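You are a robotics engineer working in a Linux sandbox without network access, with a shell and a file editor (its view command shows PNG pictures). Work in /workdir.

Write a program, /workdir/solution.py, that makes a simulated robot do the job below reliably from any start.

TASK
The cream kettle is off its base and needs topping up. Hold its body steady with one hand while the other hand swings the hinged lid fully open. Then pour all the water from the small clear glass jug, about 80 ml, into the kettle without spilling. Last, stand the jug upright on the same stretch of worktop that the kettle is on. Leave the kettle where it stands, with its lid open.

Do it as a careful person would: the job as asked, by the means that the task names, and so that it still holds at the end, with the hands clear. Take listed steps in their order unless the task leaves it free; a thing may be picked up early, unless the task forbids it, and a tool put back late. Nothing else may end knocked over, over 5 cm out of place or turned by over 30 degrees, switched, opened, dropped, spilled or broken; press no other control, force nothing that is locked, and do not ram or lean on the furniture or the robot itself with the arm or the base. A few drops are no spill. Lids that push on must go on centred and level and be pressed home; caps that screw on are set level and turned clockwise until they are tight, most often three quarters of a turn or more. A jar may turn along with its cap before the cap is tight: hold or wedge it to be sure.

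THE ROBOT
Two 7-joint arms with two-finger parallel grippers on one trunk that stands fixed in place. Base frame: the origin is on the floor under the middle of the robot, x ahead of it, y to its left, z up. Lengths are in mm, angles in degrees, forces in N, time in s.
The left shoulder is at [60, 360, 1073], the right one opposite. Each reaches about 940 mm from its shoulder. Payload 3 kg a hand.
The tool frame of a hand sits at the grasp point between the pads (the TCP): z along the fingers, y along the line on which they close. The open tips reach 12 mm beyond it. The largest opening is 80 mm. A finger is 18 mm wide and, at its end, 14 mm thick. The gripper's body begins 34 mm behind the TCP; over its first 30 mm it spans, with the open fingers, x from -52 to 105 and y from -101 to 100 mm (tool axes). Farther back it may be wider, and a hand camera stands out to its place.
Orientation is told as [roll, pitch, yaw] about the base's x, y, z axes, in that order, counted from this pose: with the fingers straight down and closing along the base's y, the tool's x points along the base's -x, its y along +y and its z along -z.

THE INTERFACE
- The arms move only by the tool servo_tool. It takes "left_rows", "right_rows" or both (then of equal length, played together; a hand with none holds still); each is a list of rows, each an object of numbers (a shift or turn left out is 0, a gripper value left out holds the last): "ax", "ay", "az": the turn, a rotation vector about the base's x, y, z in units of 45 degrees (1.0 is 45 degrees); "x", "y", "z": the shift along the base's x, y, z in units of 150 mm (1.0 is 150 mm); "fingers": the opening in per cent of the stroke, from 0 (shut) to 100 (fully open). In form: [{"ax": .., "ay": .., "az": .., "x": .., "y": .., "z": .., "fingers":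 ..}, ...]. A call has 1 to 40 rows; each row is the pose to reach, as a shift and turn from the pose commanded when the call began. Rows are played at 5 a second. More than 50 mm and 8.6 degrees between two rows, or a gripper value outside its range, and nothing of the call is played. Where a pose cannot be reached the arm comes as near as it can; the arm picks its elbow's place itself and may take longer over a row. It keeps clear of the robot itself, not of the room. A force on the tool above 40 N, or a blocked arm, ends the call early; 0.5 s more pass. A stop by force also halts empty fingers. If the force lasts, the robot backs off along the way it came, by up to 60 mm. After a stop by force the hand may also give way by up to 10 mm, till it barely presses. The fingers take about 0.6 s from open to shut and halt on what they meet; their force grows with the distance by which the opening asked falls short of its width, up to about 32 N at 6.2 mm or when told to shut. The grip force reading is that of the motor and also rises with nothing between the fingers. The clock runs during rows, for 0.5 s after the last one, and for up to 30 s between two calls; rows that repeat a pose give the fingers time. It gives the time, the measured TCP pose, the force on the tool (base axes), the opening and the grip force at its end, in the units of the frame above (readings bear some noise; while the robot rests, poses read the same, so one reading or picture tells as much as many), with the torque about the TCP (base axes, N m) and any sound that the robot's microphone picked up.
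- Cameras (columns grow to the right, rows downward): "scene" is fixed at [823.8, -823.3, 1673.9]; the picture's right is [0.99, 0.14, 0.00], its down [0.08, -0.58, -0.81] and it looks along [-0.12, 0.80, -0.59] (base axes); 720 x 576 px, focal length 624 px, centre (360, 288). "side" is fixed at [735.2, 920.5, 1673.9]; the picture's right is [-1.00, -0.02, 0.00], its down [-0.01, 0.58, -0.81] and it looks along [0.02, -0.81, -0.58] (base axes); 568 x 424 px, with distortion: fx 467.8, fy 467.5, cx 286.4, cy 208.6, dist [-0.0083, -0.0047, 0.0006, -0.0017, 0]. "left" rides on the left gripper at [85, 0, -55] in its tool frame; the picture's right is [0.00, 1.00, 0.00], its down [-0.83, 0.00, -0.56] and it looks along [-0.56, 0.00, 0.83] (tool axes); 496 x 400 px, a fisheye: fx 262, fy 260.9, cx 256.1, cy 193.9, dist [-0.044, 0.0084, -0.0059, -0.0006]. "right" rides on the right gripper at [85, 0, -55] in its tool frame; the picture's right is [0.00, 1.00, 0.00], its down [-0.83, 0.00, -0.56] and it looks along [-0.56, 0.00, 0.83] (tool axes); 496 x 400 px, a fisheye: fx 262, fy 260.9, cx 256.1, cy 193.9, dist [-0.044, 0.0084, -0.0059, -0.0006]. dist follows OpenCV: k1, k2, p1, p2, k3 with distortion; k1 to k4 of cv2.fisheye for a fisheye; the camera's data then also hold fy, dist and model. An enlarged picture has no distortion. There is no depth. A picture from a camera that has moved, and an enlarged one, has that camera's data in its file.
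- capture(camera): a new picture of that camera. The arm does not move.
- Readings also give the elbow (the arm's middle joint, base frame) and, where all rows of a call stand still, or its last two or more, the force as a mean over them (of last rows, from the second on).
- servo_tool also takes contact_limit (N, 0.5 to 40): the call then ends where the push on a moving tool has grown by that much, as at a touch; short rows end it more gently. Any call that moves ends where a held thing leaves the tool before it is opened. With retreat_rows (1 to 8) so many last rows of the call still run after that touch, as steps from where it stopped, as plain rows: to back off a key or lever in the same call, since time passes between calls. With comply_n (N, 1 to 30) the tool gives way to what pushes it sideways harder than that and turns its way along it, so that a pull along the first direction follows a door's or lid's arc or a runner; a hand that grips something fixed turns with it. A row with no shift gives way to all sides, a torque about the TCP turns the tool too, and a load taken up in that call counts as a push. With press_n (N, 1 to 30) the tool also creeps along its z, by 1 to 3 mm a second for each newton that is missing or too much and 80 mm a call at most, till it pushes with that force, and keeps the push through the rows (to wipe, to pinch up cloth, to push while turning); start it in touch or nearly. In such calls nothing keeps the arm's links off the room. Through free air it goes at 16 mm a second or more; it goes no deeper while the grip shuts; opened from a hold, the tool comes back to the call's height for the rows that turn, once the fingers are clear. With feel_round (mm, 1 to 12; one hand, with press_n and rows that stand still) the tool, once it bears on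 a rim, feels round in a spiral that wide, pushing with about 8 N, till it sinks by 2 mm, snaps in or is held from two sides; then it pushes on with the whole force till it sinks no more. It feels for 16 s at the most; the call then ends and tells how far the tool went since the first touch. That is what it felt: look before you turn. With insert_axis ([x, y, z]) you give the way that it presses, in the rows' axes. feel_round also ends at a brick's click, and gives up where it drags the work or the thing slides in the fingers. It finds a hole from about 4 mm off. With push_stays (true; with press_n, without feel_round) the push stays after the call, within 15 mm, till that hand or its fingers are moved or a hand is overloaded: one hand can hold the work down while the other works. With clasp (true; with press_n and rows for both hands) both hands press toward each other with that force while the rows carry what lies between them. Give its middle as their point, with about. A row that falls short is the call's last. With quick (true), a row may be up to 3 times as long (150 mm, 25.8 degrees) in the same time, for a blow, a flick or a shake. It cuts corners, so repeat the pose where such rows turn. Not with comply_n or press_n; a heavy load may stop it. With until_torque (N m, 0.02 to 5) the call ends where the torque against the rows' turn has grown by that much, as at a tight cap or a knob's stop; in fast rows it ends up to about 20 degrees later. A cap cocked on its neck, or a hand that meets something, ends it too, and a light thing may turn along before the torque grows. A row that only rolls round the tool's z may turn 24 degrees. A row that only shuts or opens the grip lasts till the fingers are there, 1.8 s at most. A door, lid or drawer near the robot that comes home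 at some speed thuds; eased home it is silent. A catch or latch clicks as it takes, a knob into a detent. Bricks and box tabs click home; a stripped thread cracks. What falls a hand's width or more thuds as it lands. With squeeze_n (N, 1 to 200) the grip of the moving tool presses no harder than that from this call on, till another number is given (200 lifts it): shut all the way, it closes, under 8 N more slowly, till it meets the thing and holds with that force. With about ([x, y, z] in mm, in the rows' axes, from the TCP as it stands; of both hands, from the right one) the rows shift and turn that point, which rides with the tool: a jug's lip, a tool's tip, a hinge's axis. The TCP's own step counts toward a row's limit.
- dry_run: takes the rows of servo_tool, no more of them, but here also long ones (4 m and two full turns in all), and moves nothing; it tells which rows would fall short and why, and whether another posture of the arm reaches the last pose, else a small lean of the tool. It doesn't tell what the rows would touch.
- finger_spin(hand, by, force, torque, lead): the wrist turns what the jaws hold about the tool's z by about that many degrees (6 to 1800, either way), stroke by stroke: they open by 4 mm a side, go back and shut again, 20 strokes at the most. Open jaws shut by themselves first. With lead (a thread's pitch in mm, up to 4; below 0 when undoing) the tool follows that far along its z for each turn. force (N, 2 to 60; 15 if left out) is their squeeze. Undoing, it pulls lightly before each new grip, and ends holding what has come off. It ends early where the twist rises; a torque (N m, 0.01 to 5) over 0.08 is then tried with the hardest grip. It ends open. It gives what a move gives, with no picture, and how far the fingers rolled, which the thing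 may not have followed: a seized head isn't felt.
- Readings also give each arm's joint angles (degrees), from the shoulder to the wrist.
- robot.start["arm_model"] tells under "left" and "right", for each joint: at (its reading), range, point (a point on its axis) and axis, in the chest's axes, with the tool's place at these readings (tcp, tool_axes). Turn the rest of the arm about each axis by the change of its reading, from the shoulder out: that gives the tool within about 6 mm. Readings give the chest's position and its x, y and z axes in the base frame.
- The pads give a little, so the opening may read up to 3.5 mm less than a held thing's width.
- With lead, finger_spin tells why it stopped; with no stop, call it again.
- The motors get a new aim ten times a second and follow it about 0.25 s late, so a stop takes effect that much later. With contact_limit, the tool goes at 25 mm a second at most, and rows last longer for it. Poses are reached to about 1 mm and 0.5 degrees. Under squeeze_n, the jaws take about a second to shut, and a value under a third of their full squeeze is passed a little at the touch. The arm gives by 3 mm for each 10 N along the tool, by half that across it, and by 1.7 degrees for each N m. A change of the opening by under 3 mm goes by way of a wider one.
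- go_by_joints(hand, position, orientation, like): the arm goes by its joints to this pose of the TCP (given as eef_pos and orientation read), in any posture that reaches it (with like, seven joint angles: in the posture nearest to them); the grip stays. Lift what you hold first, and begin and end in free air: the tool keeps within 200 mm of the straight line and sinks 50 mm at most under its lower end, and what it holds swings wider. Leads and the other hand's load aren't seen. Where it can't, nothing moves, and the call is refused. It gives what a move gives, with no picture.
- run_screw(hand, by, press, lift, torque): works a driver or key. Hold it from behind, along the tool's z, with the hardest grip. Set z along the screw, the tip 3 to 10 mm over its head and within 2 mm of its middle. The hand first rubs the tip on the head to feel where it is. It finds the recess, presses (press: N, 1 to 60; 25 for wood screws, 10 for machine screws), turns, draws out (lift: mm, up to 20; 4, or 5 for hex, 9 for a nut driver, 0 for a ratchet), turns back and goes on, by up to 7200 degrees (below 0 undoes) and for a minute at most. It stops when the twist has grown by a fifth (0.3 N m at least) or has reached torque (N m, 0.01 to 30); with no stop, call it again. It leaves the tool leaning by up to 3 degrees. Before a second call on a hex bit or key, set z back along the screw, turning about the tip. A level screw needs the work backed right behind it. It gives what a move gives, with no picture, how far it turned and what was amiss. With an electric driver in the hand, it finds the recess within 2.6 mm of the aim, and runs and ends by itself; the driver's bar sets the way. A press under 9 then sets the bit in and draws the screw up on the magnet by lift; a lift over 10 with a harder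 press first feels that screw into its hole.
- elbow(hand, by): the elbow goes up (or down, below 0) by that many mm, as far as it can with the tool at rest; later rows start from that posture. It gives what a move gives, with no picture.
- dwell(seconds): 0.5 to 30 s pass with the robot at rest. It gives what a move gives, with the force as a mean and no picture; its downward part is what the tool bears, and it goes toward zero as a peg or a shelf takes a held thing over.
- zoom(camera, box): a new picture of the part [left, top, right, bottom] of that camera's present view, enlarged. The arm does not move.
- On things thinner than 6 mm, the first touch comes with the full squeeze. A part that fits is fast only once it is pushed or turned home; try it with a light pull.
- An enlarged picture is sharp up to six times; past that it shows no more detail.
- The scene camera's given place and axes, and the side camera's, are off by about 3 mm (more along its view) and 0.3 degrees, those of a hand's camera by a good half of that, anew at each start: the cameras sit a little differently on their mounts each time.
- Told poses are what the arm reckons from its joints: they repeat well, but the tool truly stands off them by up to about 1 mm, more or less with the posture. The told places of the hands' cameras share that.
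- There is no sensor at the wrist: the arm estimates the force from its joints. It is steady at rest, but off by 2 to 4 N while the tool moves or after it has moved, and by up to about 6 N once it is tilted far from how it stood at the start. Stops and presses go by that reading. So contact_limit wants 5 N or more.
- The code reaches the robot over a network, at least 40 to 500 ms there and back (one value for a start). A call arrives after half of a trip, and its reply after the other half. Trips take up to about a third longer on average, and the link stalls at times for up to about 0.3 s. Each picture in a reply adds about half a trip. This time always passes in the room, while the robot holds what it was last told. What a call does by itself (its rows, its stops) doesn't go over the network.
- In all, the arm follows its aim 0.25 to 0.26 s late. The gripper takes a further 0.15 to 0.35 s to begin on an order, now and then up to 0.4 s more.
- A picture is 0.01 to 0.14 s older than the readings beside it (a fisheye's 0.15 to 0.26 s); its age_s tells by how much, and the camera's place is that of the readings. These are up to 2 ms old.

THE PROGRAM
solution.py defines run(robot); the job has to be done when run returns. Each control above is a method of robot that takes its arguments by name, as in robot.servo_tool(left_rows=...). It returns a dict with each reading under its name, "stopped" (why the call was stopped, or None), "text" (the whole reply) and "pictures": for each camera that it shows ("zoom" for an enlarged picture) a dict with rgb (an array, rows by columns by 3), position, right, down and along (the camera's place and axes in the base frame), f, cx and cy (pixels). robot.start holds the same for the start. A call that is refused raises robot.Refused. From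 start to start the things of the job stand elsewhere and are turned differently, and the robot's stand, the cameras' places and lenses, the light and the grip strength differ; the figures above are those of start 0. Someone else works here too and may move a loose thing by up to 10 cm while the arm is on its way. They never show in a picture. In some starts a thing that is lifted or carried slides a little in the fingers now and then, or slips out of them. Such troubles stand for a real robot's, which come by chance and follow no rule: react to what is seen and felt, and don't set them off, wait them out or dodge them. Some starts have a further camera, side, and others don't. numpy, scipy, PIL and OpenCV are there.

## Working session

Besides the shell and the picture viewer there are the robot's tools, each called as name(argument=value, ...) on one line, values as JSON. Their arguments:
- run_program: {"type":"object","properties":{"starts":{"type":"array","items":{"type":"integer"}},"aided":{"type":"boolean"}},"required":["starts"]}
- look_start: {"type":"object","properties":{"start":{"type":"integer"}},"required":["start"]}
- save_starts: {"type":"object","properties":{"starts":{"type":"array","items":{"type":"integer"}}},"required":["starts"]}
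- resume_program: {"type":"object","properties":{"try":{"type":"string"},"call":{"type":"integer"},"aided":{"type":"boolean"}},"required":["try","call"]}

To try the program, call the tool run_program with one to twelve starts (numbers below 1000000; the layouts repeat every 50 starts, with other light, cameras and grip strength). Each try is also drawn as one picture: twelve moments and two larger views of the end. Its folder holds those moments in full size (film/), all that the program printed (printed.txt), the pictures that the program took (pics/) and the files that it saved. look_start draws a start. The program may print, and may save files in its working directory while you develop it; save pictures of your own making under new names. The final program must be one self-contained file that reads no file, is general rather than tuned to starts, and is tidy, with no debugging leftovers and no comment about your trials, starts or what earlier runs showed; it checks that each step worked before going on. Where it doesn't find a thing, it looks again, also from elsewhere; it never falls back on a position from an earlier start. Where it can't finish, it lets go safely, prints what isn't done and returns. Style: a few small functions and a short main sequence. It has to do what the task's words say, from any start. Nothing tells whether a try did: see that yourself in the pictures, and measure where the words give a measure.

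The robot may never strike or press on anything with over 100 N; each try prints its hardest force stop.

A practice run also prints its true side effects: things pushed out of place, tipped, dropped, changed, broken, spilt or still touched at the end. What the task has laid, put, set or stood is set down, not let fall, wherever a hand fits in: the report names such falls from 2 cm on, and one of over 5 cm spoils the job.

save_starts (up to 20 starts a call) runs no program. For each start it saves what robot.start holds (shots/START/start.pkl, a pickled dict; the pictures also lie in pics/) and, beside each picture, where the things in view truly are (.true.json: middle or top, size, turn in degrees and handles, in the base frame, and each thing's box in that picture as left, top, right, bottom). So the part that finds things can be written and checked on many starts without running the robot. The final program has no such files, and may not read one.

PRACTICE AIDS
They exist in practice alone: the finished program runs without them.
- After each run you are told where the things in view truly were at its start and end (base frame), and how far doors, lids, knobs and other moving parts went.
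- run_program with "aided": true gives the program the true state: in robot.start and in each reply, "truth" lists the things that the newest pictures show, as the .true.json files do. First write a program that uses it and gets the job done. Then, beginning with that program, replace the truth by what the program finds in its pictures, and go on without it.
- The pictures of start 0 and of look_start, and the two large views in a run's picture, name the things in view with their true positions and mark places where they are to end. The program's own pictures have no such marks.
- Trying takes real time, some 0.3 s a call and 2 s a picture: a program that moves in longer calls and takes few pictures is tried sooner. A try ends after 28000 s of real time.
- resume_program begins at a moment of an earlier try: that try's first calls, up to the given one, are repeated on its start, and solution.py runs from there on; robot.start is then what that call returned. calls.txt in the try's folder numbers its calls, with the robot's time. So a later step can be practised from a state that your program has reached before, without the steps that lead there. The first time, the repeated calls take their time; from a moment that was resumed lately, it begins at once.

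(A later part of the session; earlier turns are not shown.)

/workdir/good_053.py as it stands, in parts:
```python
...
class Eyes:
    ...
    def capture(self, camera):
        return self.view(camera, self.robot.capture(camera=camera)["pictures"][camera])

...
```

```bash
cd /workdir && sed -n 520,1000p solution.py
```

```text
    camera = shift(np.array([85, 0, -55])) @ turn(Y, -24)
    poses = shift(target) @ turn(Z, around) @ turn(Y, 180 - slant) @ turn(Z, roll) @ shift(Z, -250) @ inv(camera)
    sight = np.c_[place(camera, np.outer([60, 110, 160], Z)), [30, 35, 40]]
    ways = ranked(chain, poses[:, None], (slant / 25) ** 2, np.r_[finger_balls(80), sight], solids)
    return [(way.cost, way.joints[0]) for way in ways]


def handle_paths(count):
    """Random ways to take the kettle by its handle, in its frame, and their costs."""
    at = rng.choice([1.3, 2, 2.5, 3, 3.5, 4.1, 4.2, 4.35, 4.5, 4.7], count)
    point, ahead, behind = (np.transpose([np.interp(at + by, range(9), line) for line in KETTLE_HANDLE.T])
                            for by in (0, 0.3, -0.3))
    bend = np.degrees(np.arctan2(*(behind - ahead).T[::2]))
    around, slant = rng.uniform(-100, 100, count), rng.uniform(-50, 50, count)
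    grasps = shift(point) @ turn(Y, bend) @ turn(Z, around) @ turn(Y, slant - 90) @ either_way(count)
    return approach(grasps, 75), (around / 90) ** 2 + (slant / 70) ** 2 + 0.4 * (at < 4)


def spout_paths(count):
    """Random ways to pinch the kettle's wall at the spout, one finger inside and one under it."""
    slant, aside = rng.uniform(58, 68, count), rng.uniform(-8, 8, count)
    grasps = shift(SPOUT) @ turn(Z, aside) @ turn(Y, 180 - slant) @ turn(Z, 90) @ either_way(count)
    return approach(grasps, 60), 2 + ((slant - 62) / 8) ** 2 + (aside / 10) ** 2


def lid_paths(count):
    """Random ways to take the knob, swing the lid up and draw back; the knob rolls between the pads."""
    around = rng.uniform(-110, 110, count) * rng.choice([0, 1], count)
    first, last = rng.uniform(-65, 40, count), rng.uniform(-86, -10, count)
    on_lid = (shift(KNOB) @ turn(Z, around[:, None]) @ turn(Y, 180 + np.linspace(first, last, 9).T)
              @ either_way(count)[:, None] @ shift(Z, -3))
    poses = lid_swing(np.linspace(0, LID_OPEN, 9)) @ on_lid
    paths = np.concatenate([approach(poses[:, 0], 60)[:, :GRIP], poses, poses[:, -1:] @ shift(Z, [-25, -50])], 1)
    room = sweep(on_lid, HAND_BALLS, lid_solids(np.eye(4), 0)[:1])
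    return paths, abs(around) / 30 + (first / 50) ** 2 + ((last - first) / 100) ** 2 + crowding(room, 3) / 4


def arm_solids(chain, joints, gap=80):
    return [(centre, Z, 0, 0, radius) for centre, radius in zip(*chain.balls(joints, finger_balls(gap)))]


def lid_plans(holder, opener, kettle, solids, count):
    """Pairs of a hold on the kettle and a swing of the lid that keep clear of each other."""
    solids = solids + kettle_solids(kettle) + lid_solids(kettle, 0)
    paths, costs = lid_paths(count)
    swings = ranked(opener, kettle @ paths, costs, finger_balls(KNOB_GRIP.opening), solids)
    swings = swings[:30] + swings[30::max(1, len(swings) // 50)]
    if not swings:
        return []
    solids = solids + lid_solids(kettle, LID_OPEN)
    paths, costs = handle_paths(3 * count)
    holds = ranked(holder, kettle @ paths, costs, finger_balls(HANDLE_GRIP.opening), solids)[:60]
    paths, costs = spout_paths(count // 2)
    holds += ranked(holder, kettle @ paths, costs, np.empty((0, 4)), solids)[:30]
    centres, radii = opener.balls(np.array([swing.joints for swing in swings]), finger_balls(KNOB_GRIP.opening))
    plans = []
    for hold in holds:
        room = clearance(centres, radii, arm_solids(holder, hold.joints[-1], 24)).min(1)
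        costs = hold.cost + np.array([swing.cost for swing in swings]) + 3 * crowding(room, 8)
        plans.append((costs.min(), hold, swings[costs.argmin()]))
    return [plan for plan in plans if np.isfinite(plan[0])]


def waist_paths(count):
    """Random ways to take the jug by its waist and lift it, in its frame, the palm just short of the rim."""
    pitch = rng.uniform(5, 55, count)
    short = 34 * np.cos(np.radians(pitch)) + 20 * np.sin(np.radians(pitch)) - 35.5
    grasps = (shift(Z, JUG_WAIST + pitch / 25) @ turn(Z, rng.uniform(-180, 180, count)) @ turn(Y, 90 + pitch)
              @ either_way(count) @ shift(Z, -short))
    return lifting(grasps), ((pitch - 38) / 45) ** 2


def lifting(grasps):
    return np.concatenate([approach(grasps, 90), shift(Z, [35, 70]) @ grasps[:, None]], 1)


def pour_paths(kettle, grasps):
    """For each grasp, a random way to tip the jug so that the stream misses hand and lid and lands mid-kettle."""
    count = len(grasps)
    aside, toward = rng.uniform(-90, 90, count), rng.uniform(-180, 180, count)
    height, aim = rng.triangular(40, 90, 175, count), rng.uniform([-16, -9, 0], [3, 9, 0], (count, 3))
    lip = bearing(grasps[..., 2]) + aside
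    tipping = turn(Y, TILTS) @ (shift(-JUG_LIP) @ turn(Z, -lip) @ grasps)[:, None]
    heights = KETTLE_RIM + height[:, None] + (200 - height[:, None]) * (1 - TILTS / 72).clip(0)
    under_lip = kettle @ shift(aim) @ turn(Z, toward) @ shift(X, -2.3 * np.sqrt(height))
    paths = under_lip[:, None] @ shift(Z, heights) @ tipping
    dry = np.minimum(sweep(tipping[:, FLOWING], np.r_[HAND_BALLS, finger_balls(63)], STREAM),
                     sweep(under_lip[:, None], DRIP, lid_solids(kettle, LID_OPEN)))
    over_handle = np.exp(-(wrap(lip) / 35) ** 2)
    return paths, ((height / 65) ** 2 + (height / 135) ** 8 + ((abs(aside) - 70) / 60) ** 2
                   + (norm(aim + 5 * X, axis=1) / 16) ** 2 + over_handle + crowding(dry, 10) / 2)


def pour_plans(chain, kettle, grasps, seeds, solids):
    """Ways to pour with these grasps, each with the number of its grasp, best first."""
    paths, costs = pour_paths(kettle, grasps)
    near = kettle_solids(kettle) + lid_solids(kettle, LID_OPEN)
    room = np.minimum(sweep(paths, HAND_BALLS, near), sweep(paths @ inv(grasps)[:, None], JUG_BALLS, near))
    costs = costs + crowding(room, 10)
    clear = np.flatnonzero(np.isfinite(costs))
    ways = ranked(chain, paths[clear], costs[clear], finger_balls(60), solids + near, seeds[clear])
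    return [(clear[way.number], way) for way in ways]


def jug_plans(chain, jug, kettle, solids, count):
    """Costs and ways to pick the jug up and to pour; as a last resort, a way to pick it up with no pour."""
    paths, costs = waist_paths(count)
    around = solids + kettle_solids(kettle) + lid_solids(kettle, LID_OPEN) + jug_solids(jug)[2:]
    picks = ranked(chain, jug @ paths, costs, finger_balls(72), around)
    if not picks:
        return []
    resort = 20 + picks[0].cost, picks[0], None
    picks = [picks[i] for i in (len(picks) * rng.random(5 * count) ** 1.5).astype(int)]
    grasps = inv(jug) @ np.array([pick.path[GRIP] for pick in picks])
    seeds = np.array([pick.joints[-1] for pick in picks])
    pours = pour_plans(chain, kettle, grasps, seeds + rng.normal(0, 12, seeds.shape), solids)
    return [(picks[i].cost + pour.cost + (abs(pour.joints[0] - seeds[i]).max() / 90) ** 2, picks[i], pour)
            for i, pour in pours] + [resort]


def on_stretch(worktop, jugs, margin):
    return (abs((inv(worktop) @ jugs)[..., :2, 3]) < STRETCH / 2 - margin).all(-1)


def handy_place(worktop, jug, solids):
    """A roomy place for the jug that both arms reach well."""
    jugs = shift(rng.normal(0, [300, 300, 0], (1000, 3))) @ jug
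    costs = np.hypot(jugs[:, 0, 3], abs(jugs[:, 1, 3]) + 360) - 3 * sweep(jugs[:, None], JUG_BALLS, solids).clip(0, 90)
    return jugs[np.where(on_stretch(worktop, jugs, 80), costs, np.inf).argmin()]


def landing_plans(chain, worktop, jug, grasp, seed, solids, count):
    """Ways to stand the jug well inside the stretch, near that place; each is a lift in reverse."""
    moves = shift(rng.normal(0, [1, 1, 0], (count, 3)), rng.uniform(0, 110, count)) @ turn(Z, rng.normal(0, 25, count))
    room = sweep(jug @ moves[:, None], JUG_BALLS, solids[1:])
    costs = (norm(moves[:, :3, 3], axis=1) / 120) ** 2 + (heading(moves) / 60) ** 2 + crowding(room, 12)
    costs[~on_stretch(worktop, jug @ moves, 70)] = np.inf
    ways = ranked(chain, lifting(jug @ moves @ grasp), costs, finger_balls(80), solids, np.tile(seed, (count, 1)))
    return [(way.cost, way) for way in ways]


def detours(chain, corners, size):
    """Random variations of routes, with their stops shifted in space, bent at the joints or pulled straight."""
    stops = corners[:, 1:-1]
    amounts = rng.random((3, len(corners), 1, 1)) ** 2 * rng.random((3,) + stops.shape[:2] + (1,))
    bent = (stops + amounts[0] * ((corners[:, :-2] + corners[:, 2:]) / 2 - stops)
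            + amounts[1] * rng.normal(0, 40 * size, (len(corners), 1, 7))).reshape(-1, 7)
    offsets = size * amounts[2] * rng.normal([0, 0, 200], 200, (len(corners), 1, 3))
    stops = chain.solve(shift(offsets.reshape(-1, 3)) @ chain.pose(bent), bent, 3)[0].reshape(stops.shape)
    return np.concatenate([corners[:, :1], stops, corners[:, -1:]], 1)


def route(chain, start, goal, solids, grasp=None):
    """Postures between which the arm can go straight by its joints; a held jug stays upright."""
    extra = finger_balls(80) if grasp is None else jug_balls(grasp)
    ends = chain.room(np.array([start, goal]), extra, solids)
    corners = np.linspace(start, goal, 5)[None]
    for size in [1, 1, 1, 0.7, 0.5, 0.4, 0.3, 0.2, 0.2, 2] * 4:
        joints = np.linspace(corners[:, :-1], corners[:, 1:], 14, axis=2).reshape(len(corners), -1, 7)
        wanted = np.minimum(ends[0] + 0.4 * abs(joints - start).max(-1), ends[1] + 0.4 * abs(joints - goal).max(-1))
        room = chain.room(joints, extra, solids)
        tilt = 0 * room if grasp is None else lean(chain.pose(joints) @ inv(grasp))
        faults = (np.minimum(wanted - 4, 20) - room).clip(0) + (tilt - 30).clip(0)
        unease = (np.minimum(wanted, 45) - room).clip(0) + (tilt - 12).clip(0)
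        best = np.argsort(norm(np.diff(corners, axis=1), axis=2).sum(1) + (5 * faults + 0.3 * unease).sum(1))[:5]
        if not faults[best[0]].any() and (len(corners) == 1 or size > 1):
            return corners[best[0], 1:] if size > 1 else [goal]
        corners = np.r_[corners[best], detours(chain, corners[rng.choice(best, 70)], size)]
    raise Trouble("there is no free way for the arm")


# ---------------------------------------------------------------- moving the arms

class Arm:
    """One arm of the robot; the newest readings are shared by both."""

    def __init__(self, robot, side, readings):
        self.robot, self.side, self.readings = robot, side, readings
        self.chain = Chain(robot.start, side)
        self.grasp = None           # the tool's pose in the jug's frame while it carries the jug
        self.lift_posture = None    # the joint angles with which it lifted the jug
        self.firm_gaps = 0, 0       # the openings between which its hold is unchanged
        self.way_out = 0            # how far the hand has to draw back before it can move freely

    def reading(self, name):
        return np.array(self.readings[f"{self.side}_{name}"])

    @property
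    def joints(self):
        return self.reading("joint angles")

    @property
    def gap(self):
        return float(self.reading("finger_gap"))

    @property
    def pose(self):
        roll, pitch, yaw = self.reading("orientation")
        return shift(self.reading("eef_pos")) @ turn(Z, yaw) @ turn(Y, pitch) @ turn(X, roll) @ turn(Y, 180)

    def distance(self, pose):
        return norm(change(self.pose, pose)[0])

    def servo(self, rows, **options):
        self.readings.update(self.robot.servo_tool(**{f"{self.side}_rows": rows}, **options))
        return not self.readings["stopped"]

    def pause(self, seconds):
        self.readings.update(self.robot.dwell(seconds=seconds))

    def set_fingers(self, gap, force=200):
        self.servo([{"fingers": gap / 0.8}] * 3, squeeze_n=force)

    def slide(self, goals, speed=100, spin=30, **options):
        """Move the tool straight from goal to goal (mm/s, degrees/s); tells whether it arrived."""
        poses, last = [], self.pose
        for goal in np.reshape(goals, (-1, 4, 4)):
            offset, rotation = change(last, goal)
            count = max(1, round(5 * max(norm(offset) / speed, norm(rotation) / spin) + 0.3))
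            parts = np.arange(1, count + 1) / count
            poses += list(shift(offset, parts) @ shift(last[:3, 3]) @ turn(rotation, parts)
                          @ shift(-last[:3, 3]) @ last)
            last = goal
        for first in range(0, len(poses), 40):
            offsets, rotations = change(self.pose, np.array(poses[first:first + 40]))
            rows = [dict(zip(("x", "y", "z", "ax", "ay", "az"), row))
                    for row in np.c_[offsets / 150, rotations / 45].tolist()]
            if not self.servo(rows, **options):
                return False
        offset, rotation = change(self.pose, last)
        return norm(offset) < 5 and norm(rotation) < 3

    def swing(self, corners):
        """Go through these postures, in legs short enough to keep to the planned way."""
        for corner in corners:
            legs = 1 + int(abs((corner - self.joints) * [1, 1, 1, 1, 0.7, 0.7, 0.3]).max() / 45)
            for joints in np.linspace(self.joints, corner, legs + 1)[1:]:
                goal = self.chain.pose(joints)
                angles = Rotation.from_matrix((goal @ turn(Y, 180))[:3, :3]).as_euler("xyz", degrees=True)
                try:
                    self.readings.update(self.robot.go_by_joints(
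                        hand=self.side, position=goal[:3, 3].tolist(), orientation=angles.tolist(),
                        like=joints.tolist()))
                    arrived = not self.readings["stopped"]
                except self.robot.Refused:
                    arrived = self.slide(self.chain.pose(np.linspace(self.joints, joints, 5)[1:]))
                check(arrived, f"the {self.side} arm was stopped on its way")

    def take(self, path, grip):
        """Go in along the path and shut the fingers on a part of the expected width."""
        self.set_fingers(grip.opening)
        self.way_out = norm(change(path[0], path[GRIP])[0])
        check(self.slide(path[:GRIP + 1], contact_limit=15), f"the {self.side} hand met something on its way in")
        self.set_fingers(max(grip.least - 4, 0), grip.force)
        check(grip.least < self.gap < grip.most, f"the {self.side} hand missed its hold")
        self.firm_gaps = grip.least, self.gap + 0.45

    def holds_firmly(self):
        """False once the thing has left the fingers or slid on to a part wider than where it had settled."""
        least, most = self.firm_gaps
        self.firm_gaps = least, min(most, self.gap + 0.9)
        return least < self.gap < most

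    def let_go(self):
        if self.way_out:
            self.set_fingers(min(self.gap + 28, 80))
            self.slide(self.pose @ shift(Z, -self.way_out), speed=70)
        self.grasp, self.way_out = None, 0


# ---------------------------------------------------------------- keeping track of the kitchen

class Kitchen:
    """The arms, the cameras and what was last seen of the things."""

    def __init__(self, robot):
        readings = dict(robot.start)
        self.arms = [Arm(robot, side, readings) for side in ("left", "right")]
        self.eyes = Eyes(robot, self.arms)
        self.worktop = self.kettle = self.jug = None
        self.fixtures = []
        self.lid_open = self.jug_empty = self.jug_placed = False

    def find(self, views, outline, coarsest, count):
        guesses = scattered(self.worktop @ shift(Y, 40), 300, 430, 180, count)
        return fit(views, outline, guesses, coarsest, coarsest / 3, on_worktop)

    def survey(self):
        """Find all things anew and see how far the job has come."""
        views = self.eyes.overview()
        if self.worktop is None:
            self.worktop = find_worktop(views)
        self.fixtures = room_solids(self.worktop) + [
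            solid(self.find(views, outline, 21, 2000), 0 * Z, height * Z, radius)
            for outline, radius, height in BYSTANDERS.values()]
        guess = self.find(views, OPEN_KETTLE if self.lid_open else SHUT_KETTLE, 16, 5000)
        kettle = sight_kettle(views, guess, self.lid_open)
        check(kettle.sure, "the kettle isn't seen")
        self.kettle, self.lid_open = kettle, kettle.outline is OPEN_KETTLE
        jug = Sighting(views, JUG, self.find(views, JUG, 12, 9000))
        check(jug.sure, "the jug isn't seen standing")
        self.jug = jug
        self.jug_empty = self.jug_empty and not holds_water(self.eyes.inspect_jug(views, jug.pose))
        self.jug_placed = self.jug_empty and on_stretch(self.worktop, jug.pose, 45)

    def measure(self, thing, top):
        """Sharpen a thing's pose by a close look at that point of it from above."""
        target = place(thing.pose, top)
        joints, arm = best_plan(self.arms, lambda arm, n: viewing_plans(arm.chain, target, self.obstacles(arm), n),
                                "no hand can look at the thing from above")
        self.go(arm, joints)
        arm.pause(0.5)
        views = [self.eyes.capture(arm.side)]
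        seen = (self.eyes.inspect_jug(views, thing.pose) if thing is self.jug
                else Sighting(views, thing.outline, thing.pose))
        check(seen.sure, "a closer look doesn't show the thing where it was")
        thing.pose = seen.pose
        self.go(arm, arm.chain.rest)
        return thing.pose

    def confirm(self, thing, arm, name):
        check(not thing.has_moved(self.eyes.overview(), arm.side), f"the {name} isn't where it was")

    def other(self, arm):
        return self.arms[arm is self.arms[0]]

    def surroundings(self, arm):
        """All that an arm has to avoid, except for the kettle and the jug."""
        other = self.other(arm)
        return self.fixtures + arm_solids(other.chain, other.joints, other.gap)

    def obstacles(self, arm):
        solids = self.surroundings(arm)
        if self.kettle:
            solids += kettle_solids(self.kettle.pose) + lid_solids(self.kettle.pose, LID_OPEN * self.lid_open)
        return solids + (jug_solids(self.jug.pose) if self.jug and arm.grasp is None else [])

    def go(self, arm, joints):
        if abs(joints - arm.joints).max() > 8:
            arm.swing(route(arm.chain, arm.joints, joints, self.obstacles(arm), arm.grasp))

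    def undone(self):
        steps = (("opening the lid", self.lid_open), ("pouring the water", self.jug_empty),
                 ("standing the jug down", self.jug_placed))
        return [name for name, done in steps if not done]


def best_plan(arms, planner, complaint):
    """The parts of the cheapest plan, and its arm; the search widens while it has found only awkward plans."""
    plans = []
    for count, enough in ((700, 7), (1500, 11), (1500, 14), (1500, 0)):
        plans += [(*plan, arm) for arm in arms for plan in planner(arm, count)]
        plans = sorted(plans, key=lambda plan: plan[0])[:1]
        if plans and plans[0][0] < enough:
            break
    check(plans, complaint)
    return plans[0][1:]


# ---------------------------------------------------------------- the job

def open_lid(kitchen):
    """One hand holds the kettle while the other takes the knob and swings the lid up to its stop."""
    kettle = kitchen.measure(kitchen.kettle, [40, 0, KETTLE_RIM])
    solids = kitchen.fixtures + jug_solids(kitchen.jug.pose)
    hold, swing, holder = best_plan(
        kitchen.arms, lambda arm, n: lid_plans(arm.chain, kitchen.other(arm).chain, kettle, solids, n),
        "the kettle is out of reach for two hands")
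    opener, by_spout = kitchen.other(holder), (inv(kettle) @ hold.path[GRIP])[0, 3] < 0
    kitchen.go(holder, hold.joints[0])
    kitchen.confirm(kitchen.kettle, holder, "kettle")
    holder.take(hold.path, SPOUT_GRIP if by_spout else HANDLE_GRIP)
    kitchen.go(opener, swing.joints[0])
    opener.take(swing.path, KNOB_GRIP)
    arc = swing.path[GRIP + 1:-2]
    opener.slide(arc, speed=25, spin=15)
    check(opener.distance(arc[-1]) < 7 and opener.gap > KNOB_GRIP.least, "the lid didn't follow the hand")
    kitchen.lid_open = True
    for arm in (opener, holder):
        arm.let_go()
        kitchen.go(arm, arm.chain.rest)


def pour_water(kitchen):
    """Pick the jug up, empty it into the kettle and stand it down; if no hold allows a pour, only move it nearer."""
    jug, kettle = kitchen.measure(kitchen.jug, [10, 0, JUG_LIP[2]]), kitchen.kettle.pose
    pick, pour, arm = best_plan(
        kitchen.arms, lambda arm, n: jug_plans(arm.chain, jug, kettle, kitchen.surroundings(arm), n),
        "the jug is out of reach")
    kitchen.go(arm, pick.joints[0])
    kitchen.confirm(kitchen.jug, arm, "jug")
    arm.take(pick.path, JUG_GRIP)
    arm.grasp, arm.lift_posture = inv(jug) @ pick.path[GRIP], pick.joints[-1]
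    check(arm.slide(pick.path[GRIP + 1:], speed=35) and arm.holds_firmly(), "the jug slipped as it was lifted")
    if pour is None:
        kitchen.jug.pose = handy_place(kitchen.worktop, jug, kitchen.obstacles(arm)[1:])
    elif not kitchen.jug_empty:
        tip_jug(kitchen, arm, pour)
    stand_jug(kitchen, arm)


def tip_jug(kitchen, arm, pour):
    """Tip the jug over the kettle, slowly and step by step once the water runs, and right it again."""
    kitchen.go(arm, pour.joints[0])
    check(arm.holds_firmly(), "the jug slipped as it was carried")
    kitchen.confirm(kitchen.kettle, arm, "kettle")
    try:
        check(arm.slide(pour.path[~FLOWING], speed=60, spin=20), "the jug couldn't be tipped")
        for pose in pour.path[FLOWING]:
            check(arm.holds_firmly() and arm.slide(pose, speed=60, spin=10), "the pour was cut short")
        kitchen.jug_empty = True
    finally:
        arm.pause(1)
        reached = norm(change(arm.pose, pour.path)[1], axis=1).argmin()
        arm.slide(pour.path[reached::-1])


def stand_jug(kitchen, arm):
    """Lower the jug on to a free place of the stretch till it touches, and let go."""
    jug, solids = kitchen.jug.pose, kitchen.obstacles(arm)
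    landing, _ = best_plan(
        [arm], lambda arm, n: landing_plans(arm.chain, kitchen.worktop, jug, arm.grasp, arm.lift_posture, solids, n),
        "there is no free place for the jug")
    down, low, high = landing.path[GRIP:]
    kitchen.go(arm, landing.joints[-1])
    arm.slide([high, shift(Z, 15) @ low], speed=50)
    for push in (9, 13):           # an early touch is tried a second time
        if arm.distance(down) > 8:
            arm.slide(shift(Z, -1) @ down, speed=15, contact_limit=push)
    kitchen.jug.pose = down @ inv(arm.grasp)
    if arm.distance(down) > 36:    # more than the jug can have slid down in the fingers
        kitchen.fixtures += jug_solids(kitchen.jug.pose)
        arm.slide(shift(Z, 60) @ high, speed=50)
        raise Trouble("the jug met something above the worktop")
    arm.let_go()


def clear_hands(kitchen):
    """Stand a held jug down, let go of everything and raise the hands, the upper one first."""
    for arm in sorted(kitchen.arms, key=lambda arm: -arm.pose[2, 3]):
        if arm.grasp is not None and arm.gap > JUG_GRIP.least:
            stand_jug(kitchen, arm)
        arm.let_go()
        kitchen.go(arm, arm.chain.rest)


def look_around(kitchen):
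    """Survey the worktop, if need be from other places; tells whether everything was found."""
    for lookout in range(len(LOOKOUTS)):
        for arm in kitchen.arms:
            kitchen.go(arm, arm.chain.lookouts[lookout])
        try:
            kitchen.survey()
        except Trouble as trouble:
            print(f"Setback: {trouble}.")
        else:
            clear_hands(kitchen)
            return True
    return False


def run(robot):
    """Look, do the next step that isn't done yet, and look again."""
    kitchen = Kitchen(robot)
    for tries_left in range(TRIES, -1, -1):
        try:
            clear_hands(kitchen)
            if not (look_around(kitchen) and kitchen.undone() and tries_left):
                break
            if kitchen.lid_open:
                pour_water(kitchen)
            else:
                open_lid(kitchen)
        except (Trouble, robot.Refused) as trouble:
            print(f"Setback: {trouble}.")
    print(f"Not done: {', '.join(kitchen.undone())}." if kitchen.undone() else "Done.")
```

run_program(starts=[701,705,708,714,719,723,727,731,735,738,742,748])

```text
start 701: the program ran to its end; ended at 192 s after 78 calls; force stops 0; side effects: none; picture: runs/054_start701/film.png
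truly, at the start (base frame, mm): kettle middle [571.0, -181.0, 1008.0], turned -45.0 degrees; kettle lid middle [552.0, -161.0, 1109.0], turned to -0.0 degrees (shut 0.0, open 82.0); glass jug middle [625.0, 133.0, 960.0], turned 80.0 degrees; right sink unit worktop top [788.0, 27.0, 910.0], turned -90.0 degrees
truly, at the end (base frame, mm): kettle middle [571.0, -180.0, 1008.0], turned -45.0 degrees; kettle lid middle [587.0, -195.0, 1166.0], turned to 81.8 degrees (shut 0.0, open 82.0); glass jug middle [633.0, 123.0, 960.0], turned 78.0 degrees; right sink unit worktop top [788.0, 27.0, 910.0], turned -90.0 degrees
truly, parts that move: kettle lid turns from 0 (shut) to 82 (open) degrees: -0 at the start, -0 to 81.8 on the way, 81.8 at the end; kettle switch turns from 0 (shut) to 14 (open) degrees: -0 at the start, -0 to -0 on the way, 0 at the end; sink unit cupboard drawer slides from 0 (shut) to 475 (open) mm: 0 at the start, 0 to 0 on the way, 0 at the end
Done.

start 705: the program ran to its end; ended at 202 s after 83 calls; force stops 0; side effects: none; picture: runs/054_start705/film.png
truly, at the start (base frame, mm): kettle middle [593.0, -164.0, 1008.0], turned -47.0 degrees; kettle lid middle [575.0, -143.0, 1109.0], turned to -0.0 degrees (shut 0.0, open 82.0); glass jug middle [705.0, 55.0, 960.0], turned -34.0 degrees; right sink unit worktop top [788.0, -22.0, 910.0], turned -90.0 degrees; kettle switch middle [539.0, -247.0, 932.0], turned to -0.0 degrees (shut 0.0, open 14.0)
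truly, at the end (base frame, mm): kettle middle [592.0, -165.0, 1008.0], turned -48.0 degrees; kettle lid middle [606.0, -181.0, 1166.0], turned to 81.8 degrees (shut 0.0, open 82.0); glass jug middle [703.0, 57.0, 960.0], turned -38.0 degrees; right sink unit worktop top [788.0, -22.0, 910.0], turned -90.0 degrees
truly, parts that move: kettle lid turns from 0 (shut) to 82 (open) degrees: -0 at the start, -0 to 82 on the way, 81.8 at the end; kettle switch turns from 0 (shut) to 14 (open) degrees: -0 at the start, -0 to -0 on the way, 0 at the end; sink unit cupboard drawer slides from 0 (shut) to 475 (open) mm: 0 at the start, 0 to 0 on the way, 0 at the end
Done.

start 708: the program ran to its end; ended at 199 s after 79 calls; force stops 0; side effects: none; picture: runs/054_start708/film.png
truly, at the start (base frame, mm): kettle middle [599.0, -196.0, 1008.0], turned -44.0 degrees; kettle lid middle [580.0, -176.0, 1109.0], turned to -0.0 degrees (shut 0.0, open 82.0); glass jug middle [537.0, 62.0, 960.0], turned 110.0 degrees; right sink unit worktop top [788.0, -22.0, 910.0], turned -90.0 degrees
truly, at the end (base frame, mm): kettle middle [599.0, -195.0, 1008.0], turned -44.0 degrees; kettle lid middle [615.0, -210.0, 1166.0], turned to 81.8 degrees (shut 0.0, open 82.0); glass jug middle [560.0, 63.0, 960.0], turned 110.0 degrees; right sink unit worktop top [788.0, -22.0, 910.0], turned -90.0 degrees
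truly, parts that move: kettle lid turns from 0 (shut) to 82 (open) degrees: -0 at the start, -0 to 82 on the way, 81.8 at the end; kettle switch turns from 0 (shut) to 14 (open) degrees: -0 at the start, -0 to -0 on the way, 0 at the end; sink unit cupboard drawer slides from 0 (shut) to 475 (open) mm: 0 at the start, 0 to 0 on the way, 0 at the end
Done.

start 714: the program ran to its end; ended at 241 s after 87 calls; force stops 0; side effects: none; picture: runs/054_start714/film.png
truly, at the start (base frame, mm): kettle middle [603.0, -238.0, 1008.0], turned -73.0 degrees; kettle lid middle [596.0, -211.0, 1109.0], turned to -0.0 degrees (shut 0.0, open 82.0); glass jug middle [611.0, 257.0, 960.0], turned 53.0 degrees; right sink unit worktop top [788.0, -22.0, 910.0], turned -90.0 degrees; kettle switch middle [518.0, -290.0, 932.0], turned to -0.0 degrees (shut 0.0, open 14.0)
truly, at the end (base frame, mm): kettle middle [602.0, -238.0, 1008.0], turned -73.0 degrees; kettle lid middle [609.0, -259.0, 1166.0], turned to 81.8 degrees (shut 0.0, open 82.0); glass jug middle [603.0, 244.0, 960.0], turned 51.0 degrees; right sink unit worktop top [788.0, -22.0, 910.0], turned -90.0 degrees
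truly, parts that move: kettle lid turns from 0 (shut) to 82 (open) degrees: -0 at the start, -0 to 82 on the way, 81.8 at the end; kettle switch turns from 0 (shut) to 14 (open) degrees: -0 at the start, -0 to -0 on the way, 0 at the end; sink unit cupboard drawer slides from 0 (shut) to 475 (open) mm: 0 at the start, 0 to 0 on the way, 0 at the end
Done.

start 719: the program ran to its end; ended at 200 s after 80 calls; force stops 0; side effects: none; picture: runs/054_start719/film.png
truly, at the start (base frame, mm): kettle middle [544.0, 270.0, 1008.0], turned -101.0 degrees; kettle lid middle [549.0, 297.0, 1109.0], turned to -0.0 degrees (shut 0.0, open 82.0); glass jug middle [522.0, 630.0, 960.0], turned -47.0 degrees; right sink unit worktop top [573.0, 541.0, 910.0], turned -45.0 degrees
truly, at the end (base frame, mm): kettle middle [544.0, 269.0, 1008.0], turned -101.0 degrees; kettle lid middle [541.0, 248.0, 1166.0], turned to 81.8 degrees (shut 0.0, open 82.0); glass jug middle [482.0, 612.0, 960.0], turned -65.0 degrees; right sink unit worktop top [573.0, 541.0, 910.0], turned -45.0 degrees
truly, parts that move: kettle lid turns from 0 (shut) to 82 (open) degrees: -0 at the start, -0 to 81.9 on the way, 81.8 at the end; kettle switch turns from 0 (shut) to 14 (open) degrees: -0 at the start, -0 to -0 on the way, 0 at the end; sink unit cupboard drawer slides from 0 (shut) to 475 (open) mm: 0 at the start, 0 to 0 on the way, 0 at the end
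Done.

start 723: the program ran to its end; ended at 206 s after 88 calls; force stops 0; side effects: none; picture: runs/054_start723/film.png
truly, at the start (base frame, mm): kettle middle [598.0, -177.0, 1008.0], turned -9.0 degrees; kettle lid middle [570.0, -172.0, 1109.0], turned to -0.0 degrees (shut 0.0, open 82.0); glass jug middle [737.0, 46.0, 960.0], turned 79.0 degrees; right sink unit worktop top [788.0, 27.0, 910.0], turned -90.0 degrees
truly, at the end (base frame, mm): kettle middle [599.0, -177.0, 1008.0], turned -9.0 degrees; kettle lid middle [620.0, -180.0, 1166.0], turned to 81.8 degrees (shut 0.0, open 82.0); glass jug middle [736.0, 39.0, 960.0], turned 80.0 degrees; right sink unit worktop top [788.0, 27.0, 910.0], turned -90.0 degrees
truly, parts that move: kettle lid turns from 0 (shut) to 82 (open) degrees: -0 at the start, -0 to 81.9 on the way, 81.8 at the end; kettle switch turns from 0 (shut) to 14 (open) degrees: -0 at the start, -0 to -0 on the way, 0 at the end; sink unit cupboard drawer slides from 0 (shut) to 475 (open) mm: 0 at the start, 0 to 0 on the way, 0 at the end
Done.

start 727: the program ran to its end; ended at 223 s after 90 calls; force stops 0; side effects: none; picture: runs/054_start727/film.png
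truly, at the start (base frame, mm): kettle middle [643.0, -61.0, 1008.0], turned -84.0 degrees; kettle lid middle [641.0, -33.0, 1109.0], turned to -0.0 degrees (shut 0.0, open 82.0); glass jug middle [676.0, 135.0, 960.0], turned -33.0 degrees; right sink unit worktop top [788.0, 78.0, 910.0], turned -90.0 degrees; kettle switch middle [549.0, -95.0, 932.0], turned to -0.0 degrees (shut 0.0, open 14.0)
truly, at the end (base frame, mm): kettle middle [643.0, -62.0, 1008.0], turned -84.0 degrees; kettle lid middle [646.0, -84.0, 1166.0], turned to 81.8 degrees (shut 0.0, open 82.0); glass jug middle [684.0, 158.0, 960.0], turned -30.0 degrees; right sink unit worktop top [788.0, 78.0, 910.0], turned -90.0 degrees
truly, parts that move: kettle lid turns from 0 (shut) to 82 (open) degrees: -0 at the start, -0 to 81.9 on the way, 81.8 at the end; kettle switch turns from 0 (shut) to 14 (open) degrees: -0 at the start, -0 to -0 on the way, 0 at the end; sink unit cupboard drawer slides from 0 (shut) to 475 (open) mm: 0 at the start, 0 to 0 on the way, 0 at the end
Done.

start 731: the program ran to its end; ended at 234 s after 99 calls; force stops 0; side effects: none; picture: runs/054_start731/film.png
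truly, at the start (base frame, mm): kettle middle [726.0, -83.0, 1008.0], turned -80.0 degrees; kettle lid middle [722.0, -55.0, 1109.0], turned to -0.0 degrees (shut 0.0, open 82.0); glass jug middle [694.0, 126.0, 960.0], turned 31.0 degrees; right sink unit worktop top [838.0, 27.0, 910.0], turned -90.0 degrees
truly, at the end (base frame, mm): kettle middle [728.0, -83.0, 1008.0], turned -79.0 degrees; kettle lid middle [732.0, -104.0, 1166.0], turned to 81.8 degrees (shut 0.0, open 82.0); glass jug middle [682.0, 136.0, 960.0], turned 24.0 degrees; right sink unit worktop top [838.0, 27.0, 910.0], turned -90.0 degrees
truly, parts that move: kettle lid turns from 0 (shut) to 82 (open) degrees: -0 at the start, -0 to 81.9 on the way, 81.8 at the end; kettle switch turns from 0 (shut) to 14 (open) degrees: -0 at the start, -0 to -0 on the way, 0 at the end; sink unit cupboard drawer slides from 0 (shut) to 475 (open) mm: 0 at the start, 0 to 0 on the way, 0 at the end
Setback: the jug isn't seen standing.
Done.

start 735: the program ran to its end; ended at 242 s after 92 calls; force stops 0; side effects: none; picture: runs/054_start735/film.png
truly, at the start (base frame, mm): kettle middle [812.0, 129.0, 1008.0], turned -179.0 degrees; kettle lid middle [840.0, 128.0, 1109.0], turned to -0.0 degrees (shut 0.0, open 82.0); glass jug middle [579.0, 386.0, 960.0], turned 13.0 degrees; right sink unit worktop top [788.0, 27.0, 910.0], turned -90.0 degrees
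truly, at the end (base frame, mm): kettle middle [812.0, 129.0, 1008.0], turned -179.0 degrees; kettle lid middle [790.0, 128.0, 1166.0], turned to 81.8 degrees (shut 0.0, open 82.0); glass jug middle [582.0, 329.0, 960.0], turned -7.0 degrees; right sink unit worktop top [788.0, 27.0, 910.0], turned -90.0 degrees
truly, parts that move: kettle lid turns from 0 (shut) to 82 (open) degrees: -0 at the start, -0 to 82 on the way, 81.8 at the end; kettle switch turns from 0 (shut) to 14 (open) degrees: -0 at the start, -0 to -0 on the way, 0 at the end; sink unit cupboard drawer slides from 0 (shut) to 475 (open) mm: 0 at the start, 0 to 0 on the way, 0 at the end; tap spout turns from 0 (shut) to 60 (open) degrees: 0 at the start, 0 to 0 on the way, 0 at the end
Done.

start 738: the program ran to its end; ended at 230 s after 92 calls; force stops 0; side effects: none; picture: runs/054_start738/film.png
truly, at the start (base frame, mm): kettle middle [653.0, -150.0, 1008.0], turned 9.0 degrees; kettle lid middle [625.0, -154.0, 1109.0], turned to -0.0 degrees (shut 0.0, open 82.0); glass jug middle [702.0, 116.0, 960.0], turned -109.0 degrees; right sink unit worktop top [788.0, 78.0, 910.0], turned -90.0 degrees
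truly, at the end (base frame, mm): kettle middle [655.0, -151.0, 1008.0], turned 9.0 degrees; kettle lid middle [676.0, -147.0, 1166.0], turned to 81.8 degrees (shut 0.0, open 82.0); glass jug middle [697.0, 129.0, 960.0], turned -119.0 degrees; right sink unit worktop top [788.0, 78.0, 910.0], turned -90.0 degrees
truly, parts that move: kettle lid turns from 0 (shut) to 82 (open) degrees: -0 at the start, -0 to 81.9 on the way, 81.8 at the end; kettle switch turns from 0 (shut) to 14 (open) degrees: -0 at the start, -0 to -0 on the way, 0 at the end; sink unit cupboard drawer slides from 0 (shut) to 475 (open) mm: 0 at the start, 0 to 0 on the way, 0 at the end
Done.

start 742: the program ran to its end; ended at 174 s after 73 calls; force stops 0; side effects: jug tipped; spilled 68 ml or g; jug was dropped, not set down; something was spilt; picture: runs/054_start742/film.png
truly, at the start (base frame, mm): kettle middle [648.0, -233.0, 1008.0], turned 59.0 degrees; kettle lid middle [633.0, -257.0, 1109.0], turned to -0.0 degrees (shut 0.0, open 82.0); glass jug middle [565.0, 188.0, 960.0], turned -177.0 degrees; right sink unit worktop top [788.0, 27.0, 910.0], turned -90.0 degrees
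truly, at the end (base frame, mm): kettle middle [649.0, -233.0, 1008.0], turned 59.0 degrees; kettle lid middle [660.0, -214.0, 1166.0], turned to 81.8 degrees (shut 0.0, open 82.0); glass jug middle [738.0, -35.0, 943.0], turned -104.0 degrees; right sink unit worktop top [788.0, 27.0, 910.0], turned -90.0 degrees
truly, parts that move: kettle lid turns from 0 (shut) to 82 (open) degrees: -0 at the start, -0 to 81.9 on the way, 81.8 at the end; kettle switch turns from 0 (shut) to 14 (open) degrees: -0 at the start, -0 to -0 on the way, 0 at the end; sink unit cupboard drawer slides from 0 (shut) to 475 (open) mm: 0 at the start, 0 to 0 on the way, 0 at the end
Setback: the right arm was stopped on its way.
Setback: the jug isn't seen standing.
Setback: the jug isn't seen standing.
Setback: the jug isn't seen standing.
Not done: pouring the water, standing the jug down.

start 748: the program ran to its end; ended at 220 s after 93 calls; force stops 0; side effects: none; picture: runs/054_start748/film.png
truly, at the start (base frame, mm): kettle middle [592.0, -171.0, 1008.0], turned 143.0 degrees; kettle lid middle [614.0, -188.0, 1109.0], turned to -0.0 degrees (shut 0.0, open 82.0); glass jug middle [563.0, 318.0, 960.0], turned 71.0 degrees; right sink unit worktop top [788.0, 27.0, 910.0], turned -90.0 degrees
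truly, at the end (base frame, mm): kettle middle [592.0, -171.0, 1008.0], turned 142.0 degrees; kettle lid middle [574.0, -159.0, 1166.0], turned to 81.8 degrees (shut 0.0, open 82.0); glass jug middle [564.0, 311.0, 960.0], turned 67.0 degrees; right sink unit worktop top [788.0, 27.0, 910.0], turned -90.0 degrees
truly, parts that move: kettle lid turns from 0 (shut) to 82 (open) degrees: -0 at the start, -0 to 81.9 on the way, 81.8 at the end; kettle switch turns from 0 (shut) to 14 (open) degrees: -0 at the start, -0 to -0 on the way, 0 at the end; sink unit cupboard drawer slides from 0 (shut) to 475 (open) mm: 0 at the start, 0 to 0 on the way, 0 at the end
Done.
```

View /workdir/runs/054_start742/film.png

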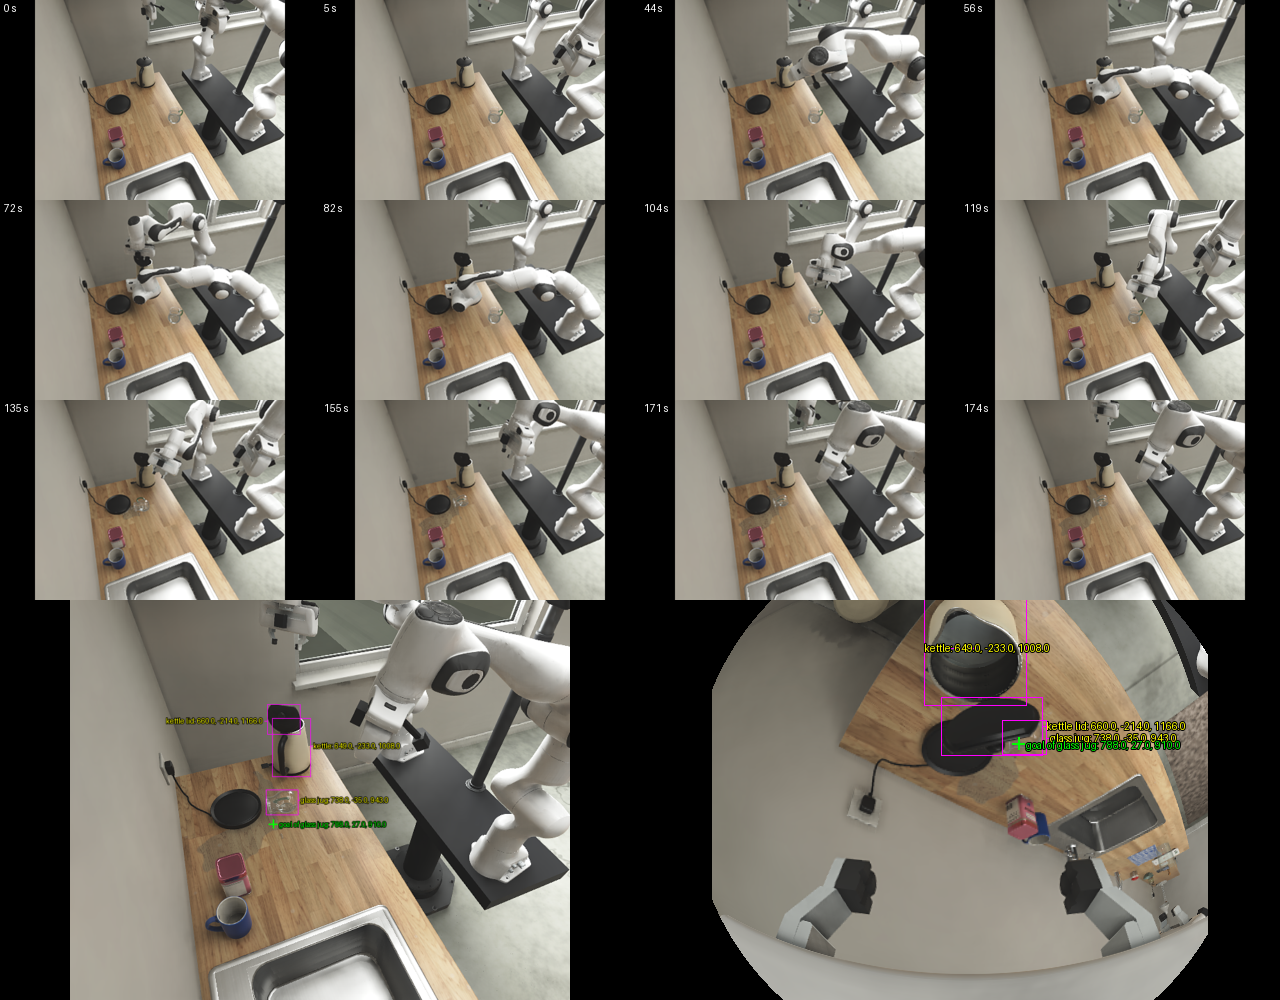

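```bash
cd /workdir && ls runs/054_start742 runs/054_start742/film && cut -c1-330 runs/054_start742/calls.txt | sed -n 36,62p
```

```text
runs/054_start742:
calls.txt
film
film.png
pics
printed.txt
solution.py

runs/054_start742/film:
00_0s.png
01_5s.png
02_44s.png
03_56s.png
04_72s.png
05_82s.png
06_104s.png
07_119s.png
08_135s.png
09_155s.png
10_171s.png
11_174s.png
36 87.3 s capture
37 104.4 s go_by_joints
38 105.5 s dwell
39 105.6 s capture
40 105.7 s zoom
41 108.1 s go_by_joints
42 116.6 s go_by_joints
43 118.5 s go_by_joints
44 118.6 s capture
45 118.7 s capture
46 118.8 s capture
47 118.9 s capture
48 122.0 s servo_tool
49 126.4 s servo_tool
50 128.1 s servo_tool
51 130.7 s servo_tool
52 134.6 s go_by_joints
53 135.4 s go_by_joints
54 137.0 s servo_tool
55 139.1 s servo_tool
56 140.8 s go_by_joints
57 143.2 s go_by_joints
58 143.2 s capture
59 143.4 s capture
60 143.5 s capture
61 143.6 s capture
62 155.3 s go_by_joints
```

```bash
cd /workdir && cmp solution.py good_053.py && cat > solution.py <<'EOF'
import cv2
def run(robot):
    s = robot.start
    print(s["text"][:900])
    for cam in ("right", "side"):
        if True:
            try:
                p = robot.capture(camera=cam)["pictures"][cam]
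            except robot.Refused as e:
                print(e)
EOF
```

```text
(no output)
```

resume_program(try="054_start742", call=51)

```text
start 742: the program ran to its end; ended at 131 s after 2 calls; force stops 0; side effects: jug is still touched; picture: runs/055_start742/film.png
truly, at the start (base frame, mm): kettle middle [648.0, -233.0, 1008.0], turned 59.0 degrees; kettle lid middle [633.0, -257.0, 1109.0], turned to -0.0 degrees (shut 0.0, open 82.0); glass jug middle [565.0, 188.0, 960.0], turned -177.0 degrees; right sink unit worktop top [788.0, 27.0, 910.0], turned -90.0 degrees
truly, at the end (base frame, mm): kettle middle [649.0, -233.0, 1008.0], turned 59.0 degrees; kettle lid middle [660.0, -214.0, 1166.0], turned to 81.8 degrees (shut 0.0, open 82.0); glass jug middle [566.0, 188.0, 1027.0], turned -176.0 degrees; right sink unit worktop top [788.0, 27.0, 910.0], turned -90.0 degrees; sink unit cupboard drawer middle [725.0, -29.0, 778.0], slid to 0.0 (shut 0.0, open 475.0); lid middle [958.0, 227.0, 1017.0], turned -90.0 degrees; tea tin middle [958.0, 227.0, 966.0], turned -90.0 degrees; kettle base middle [898.0, -82.0, 921.0], turned -90.0 degrees
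truly, parts that move: kettle lid turns from 0 (shut) to 82 (open) degrees: -0 at the start, -0 to 81.9 on the way, 81.8 at the end; kettle switch turns from 0 (shut) to 14 (open) degrees: -0 at the start, -0 to -0 on the way, 0 at the end; sink unit cupboard drawer slides from 0 (shut) to 475 (open) mm: 0 at the start, 0 to 0 on the way, 0 at the end
t: 130.7
left_eef_pos: [420.3, 390.1, 1429.7]
left_orientation: [0.0, -18.0, -25.2]
left_force: [0.4, 0.0, 0.5]
left_wrist_torque: [0.03, 0.12, 0.12]
left_finger_gap: 50.9
left_finger_force: 0.1
left_joint angles: [3.6, -33.5, -7.9, 101.0, 4.3, 96.4, -27.7]
left_elbow: [-44.9, 377.9, 1381.9]
right_eef_pos: [576.3, 187.7, 1062.0]
right_orientation: [-0.1, -42.1, 42.8]
right_force: [-0.7, 0.4, -1.9]
right_wrist_torque: [-0.05, 0.01, -0.39]
right_finger_gap: 63.1
right_finger_force: 34.4
right_joint angles: [35.5, 23.1, 10.4, 105.0, -25.5, 11.0, 24.1]
right_elbow: [212.9, -232.1, 1332.0]
right joints allow a turn about the tool's z of: [150.0, -260.0]
chest position: [0.2, 0.1, 1073.0]
chest axes: [[1.0, 0.0, -0.0001], [0.0, 1.0, -0.0001], [0.0001, 0.0001, 1.0]]
```

resume_program(try="054_start742", call=52)

```text
start 742: the program ran to its end; ended at 135 s after 2 calls; force stops 0; side effects: jug tipped; spilled 66 ml or g; jug was dropped, not set down; something was spilt; picture: runs/056_start742/film.png
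truly, at the start (base frame, mm): kettle middle [648.0, -233.0, 1008.0], turned 59.0 degrees; kettle lid middle [633.0, -257.0, 1109.0], turned to -0.0 degrees (shut 0.0, open 82.0); glass jug middle [565.0, 188.0, 960.0], turned -177.0 degrees; right sink unit worktop top [788.0, 27.0, 910.0], turned -90.0 degrees
truly, at the end (base frame, mm): kettle middle [649.0, -233.0, 1008.0], turned 59.0 degrees; kettle lid middle [660.0, -214.0, 1166.0], turned to 81.8 degrees (shut 0.0, open 82.0); glass jug middle [734.0, -35.0, 944.0], turned -101.0 degrees; right sink unit worktop top [788.0, 27.0, 910.0], turned -90.0 degrees; kettle base middle [898.0, -82.0, 921.0], turned -90.0 degrees; kettle switch middle [744.0, -263.0, 932.0], turned to 0.0 degrees (shut 0.0, open 14.0); lid middle [958.0, 227.0, 1017.0], turned -90.0 degrees; sink unit cupboard drawer middle [725.0, -29.0, 778.0], slid to 0.0 (shut 0.0, open 475.0)
truly, parts that move: kettle lid turns from 0 (shut) to 82 (open) degrees: -0 at the start, -0 to 81.8 on the way, 81.8 at the end; sink unit cupboard drawer slides from 0 (shut) to 475 (open) mm: 0 at the start, 0 to 0 on the way, 0 at the end; kettle switch turns from 0 (shut) to 14 (open) degrees: 0 at the start, 0 to 0 on the way, 0 at the end
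t: 134.6
left_eef_pos: [420.3, 389.3, 1429.7]
left_orientation: [0.0, -18.0, -25.2]
left_force: [0.1, -0.3, 0.9]
left_wrist_torque: [0.02, 0.12, 0.15]
left_finger_gap: 50.9
left_finger_force: 0.1
left_joint angles: [3.6, -33.4, -7.9, 101.0, 4.3, 96.4, -27.7]
left_elbow: [-44.9, 377.9, 1381.9]
right_eef_pos: [626.5, 33.7, 1199.6]
right_orientation: [-4.3, -44.1, 35.6]
right_force: [-1.3, -0.4, 0.7]
right_wrist_torque: [-0.08, 0.09, -0.26]
right_finger_gap: 54.0
right_finger_force: 0.0
right_joint angles: [23.0, 3.7, 11.7, 112.5, -12.2, 20.2, 10.3]
right_elbow: [145.9, -305.1, 1383.0]
chest position: [-0.0, -0.1, 1073.0]
chest axes: [[1.0, -0.0002, 0.0], [0.0002, 1.0, 0.0001], [0.0, -0.0001, 1.0]]
heard: thud
```

resume_program(try="054_start742", call=53)

```text
start 742: the program ran to its end; ended at 136 s after 2 calls; force stops 0; side effects: jug tipped; spilled 67 ml or g; jug was dropped, not set down; something was spilt; picture: runs/057_start742/film.png
truly, at the start (base frame, mm): kettle middle [648.0, -233.0, 1008.0], turned 59.0 degrees; kettle lid middle [633.0, -257.0, 1109.0], turned to -0.0 degrees (shut 0.0, open 82.0); glass jug middle [565.0, 188.0, 960.0], turned -177.0 degrees; right sink unit worktop top [788.0, 27.0, 910.0], turned -90.0 degrees
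truly, at the end (base frame, mm): kettle middle [649.0, -233.0, 1008.0], turned 59.0 degrees; kettle lid middle [660.0, -214.0, 1166.0], turned to 81.8 degrees (shut 0.0, open 82.0); glass jug middle [738.0, -35.0, 943.0], turned -104.0 degrees; right sink unit worktop top [788.0, 27.0, 910.0], turned -90.0 degrees; kettle base middle [898.0, -82.0, 921.0], turned -90.0 degrees; kettle switch middle [744.0, -263.0, 932.0], turned to 0.0 degrees (shut 0.0, open 14.0); lid middle [958.0, 227.0, 1017.0], turned -90.0 degrees; sink unit cupboard drawer middle [725.0, -29.0, 778.0], slid to 0.0 (shut 0.0, open 475.0)
truly, parts that move: kettle lid turns from 0 (shut) to 82 (open) degrees: -0 at the start, -0 to 81.8 on the way, 81.8 at the end; sink unit cupboard drawer slides from 0 (shut) to 475 (open) mm: 0 at the start, 0 to 0 on the way, 0 at the end; kettle switch turns from 0 (shut) to 14 (open) degrees: 0 at the start, 0 to 0 on the way, 0 at the end
t: 135.4
left_eef_pos: [420.0, 389.8, 1429.8]
left_orientation: [0.0, -18.0, -25.2]
left_force: [-0.4, -0.2, 0.6]
left_wrist_torque: [0.07, -0.01, 0.14]
left_finger_gap: 50.9
left_finger_force: 0.1
left_joint angles: [3.6, -33.4, -7.9, 101.0, 4.3, 96.4, -27.7]
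left_elbow: [-44.9, 377.9, 1381.9]
right_eef_pos: [626.6, 33.4, 1198.3]
right_orientation: [-4.4, -44.0, 35.7]
right_force: [-0.6, -1.3, 0.5]
right_wrist_torque: [0.06, -0.02, -0.07]
right_finger_gap: 54.0
right_finger_force: 0.0
right_joint angles: [23.1, 3.7, 11.7, 112.6, -12.5, 20.1, 10.5]
right_elbow: [146.9, -305.1, 1383.0]
chest position: [-0.0, -0.2, 1073.0]
chest axes: [[1.0, 0.0, 0.0001], [0.0, 1.0, 0.0002], [-0.0001, -0.0002, 1.0]]
stopped (right hand): the held thing left the tool; the commanded pose is now the measured one
```

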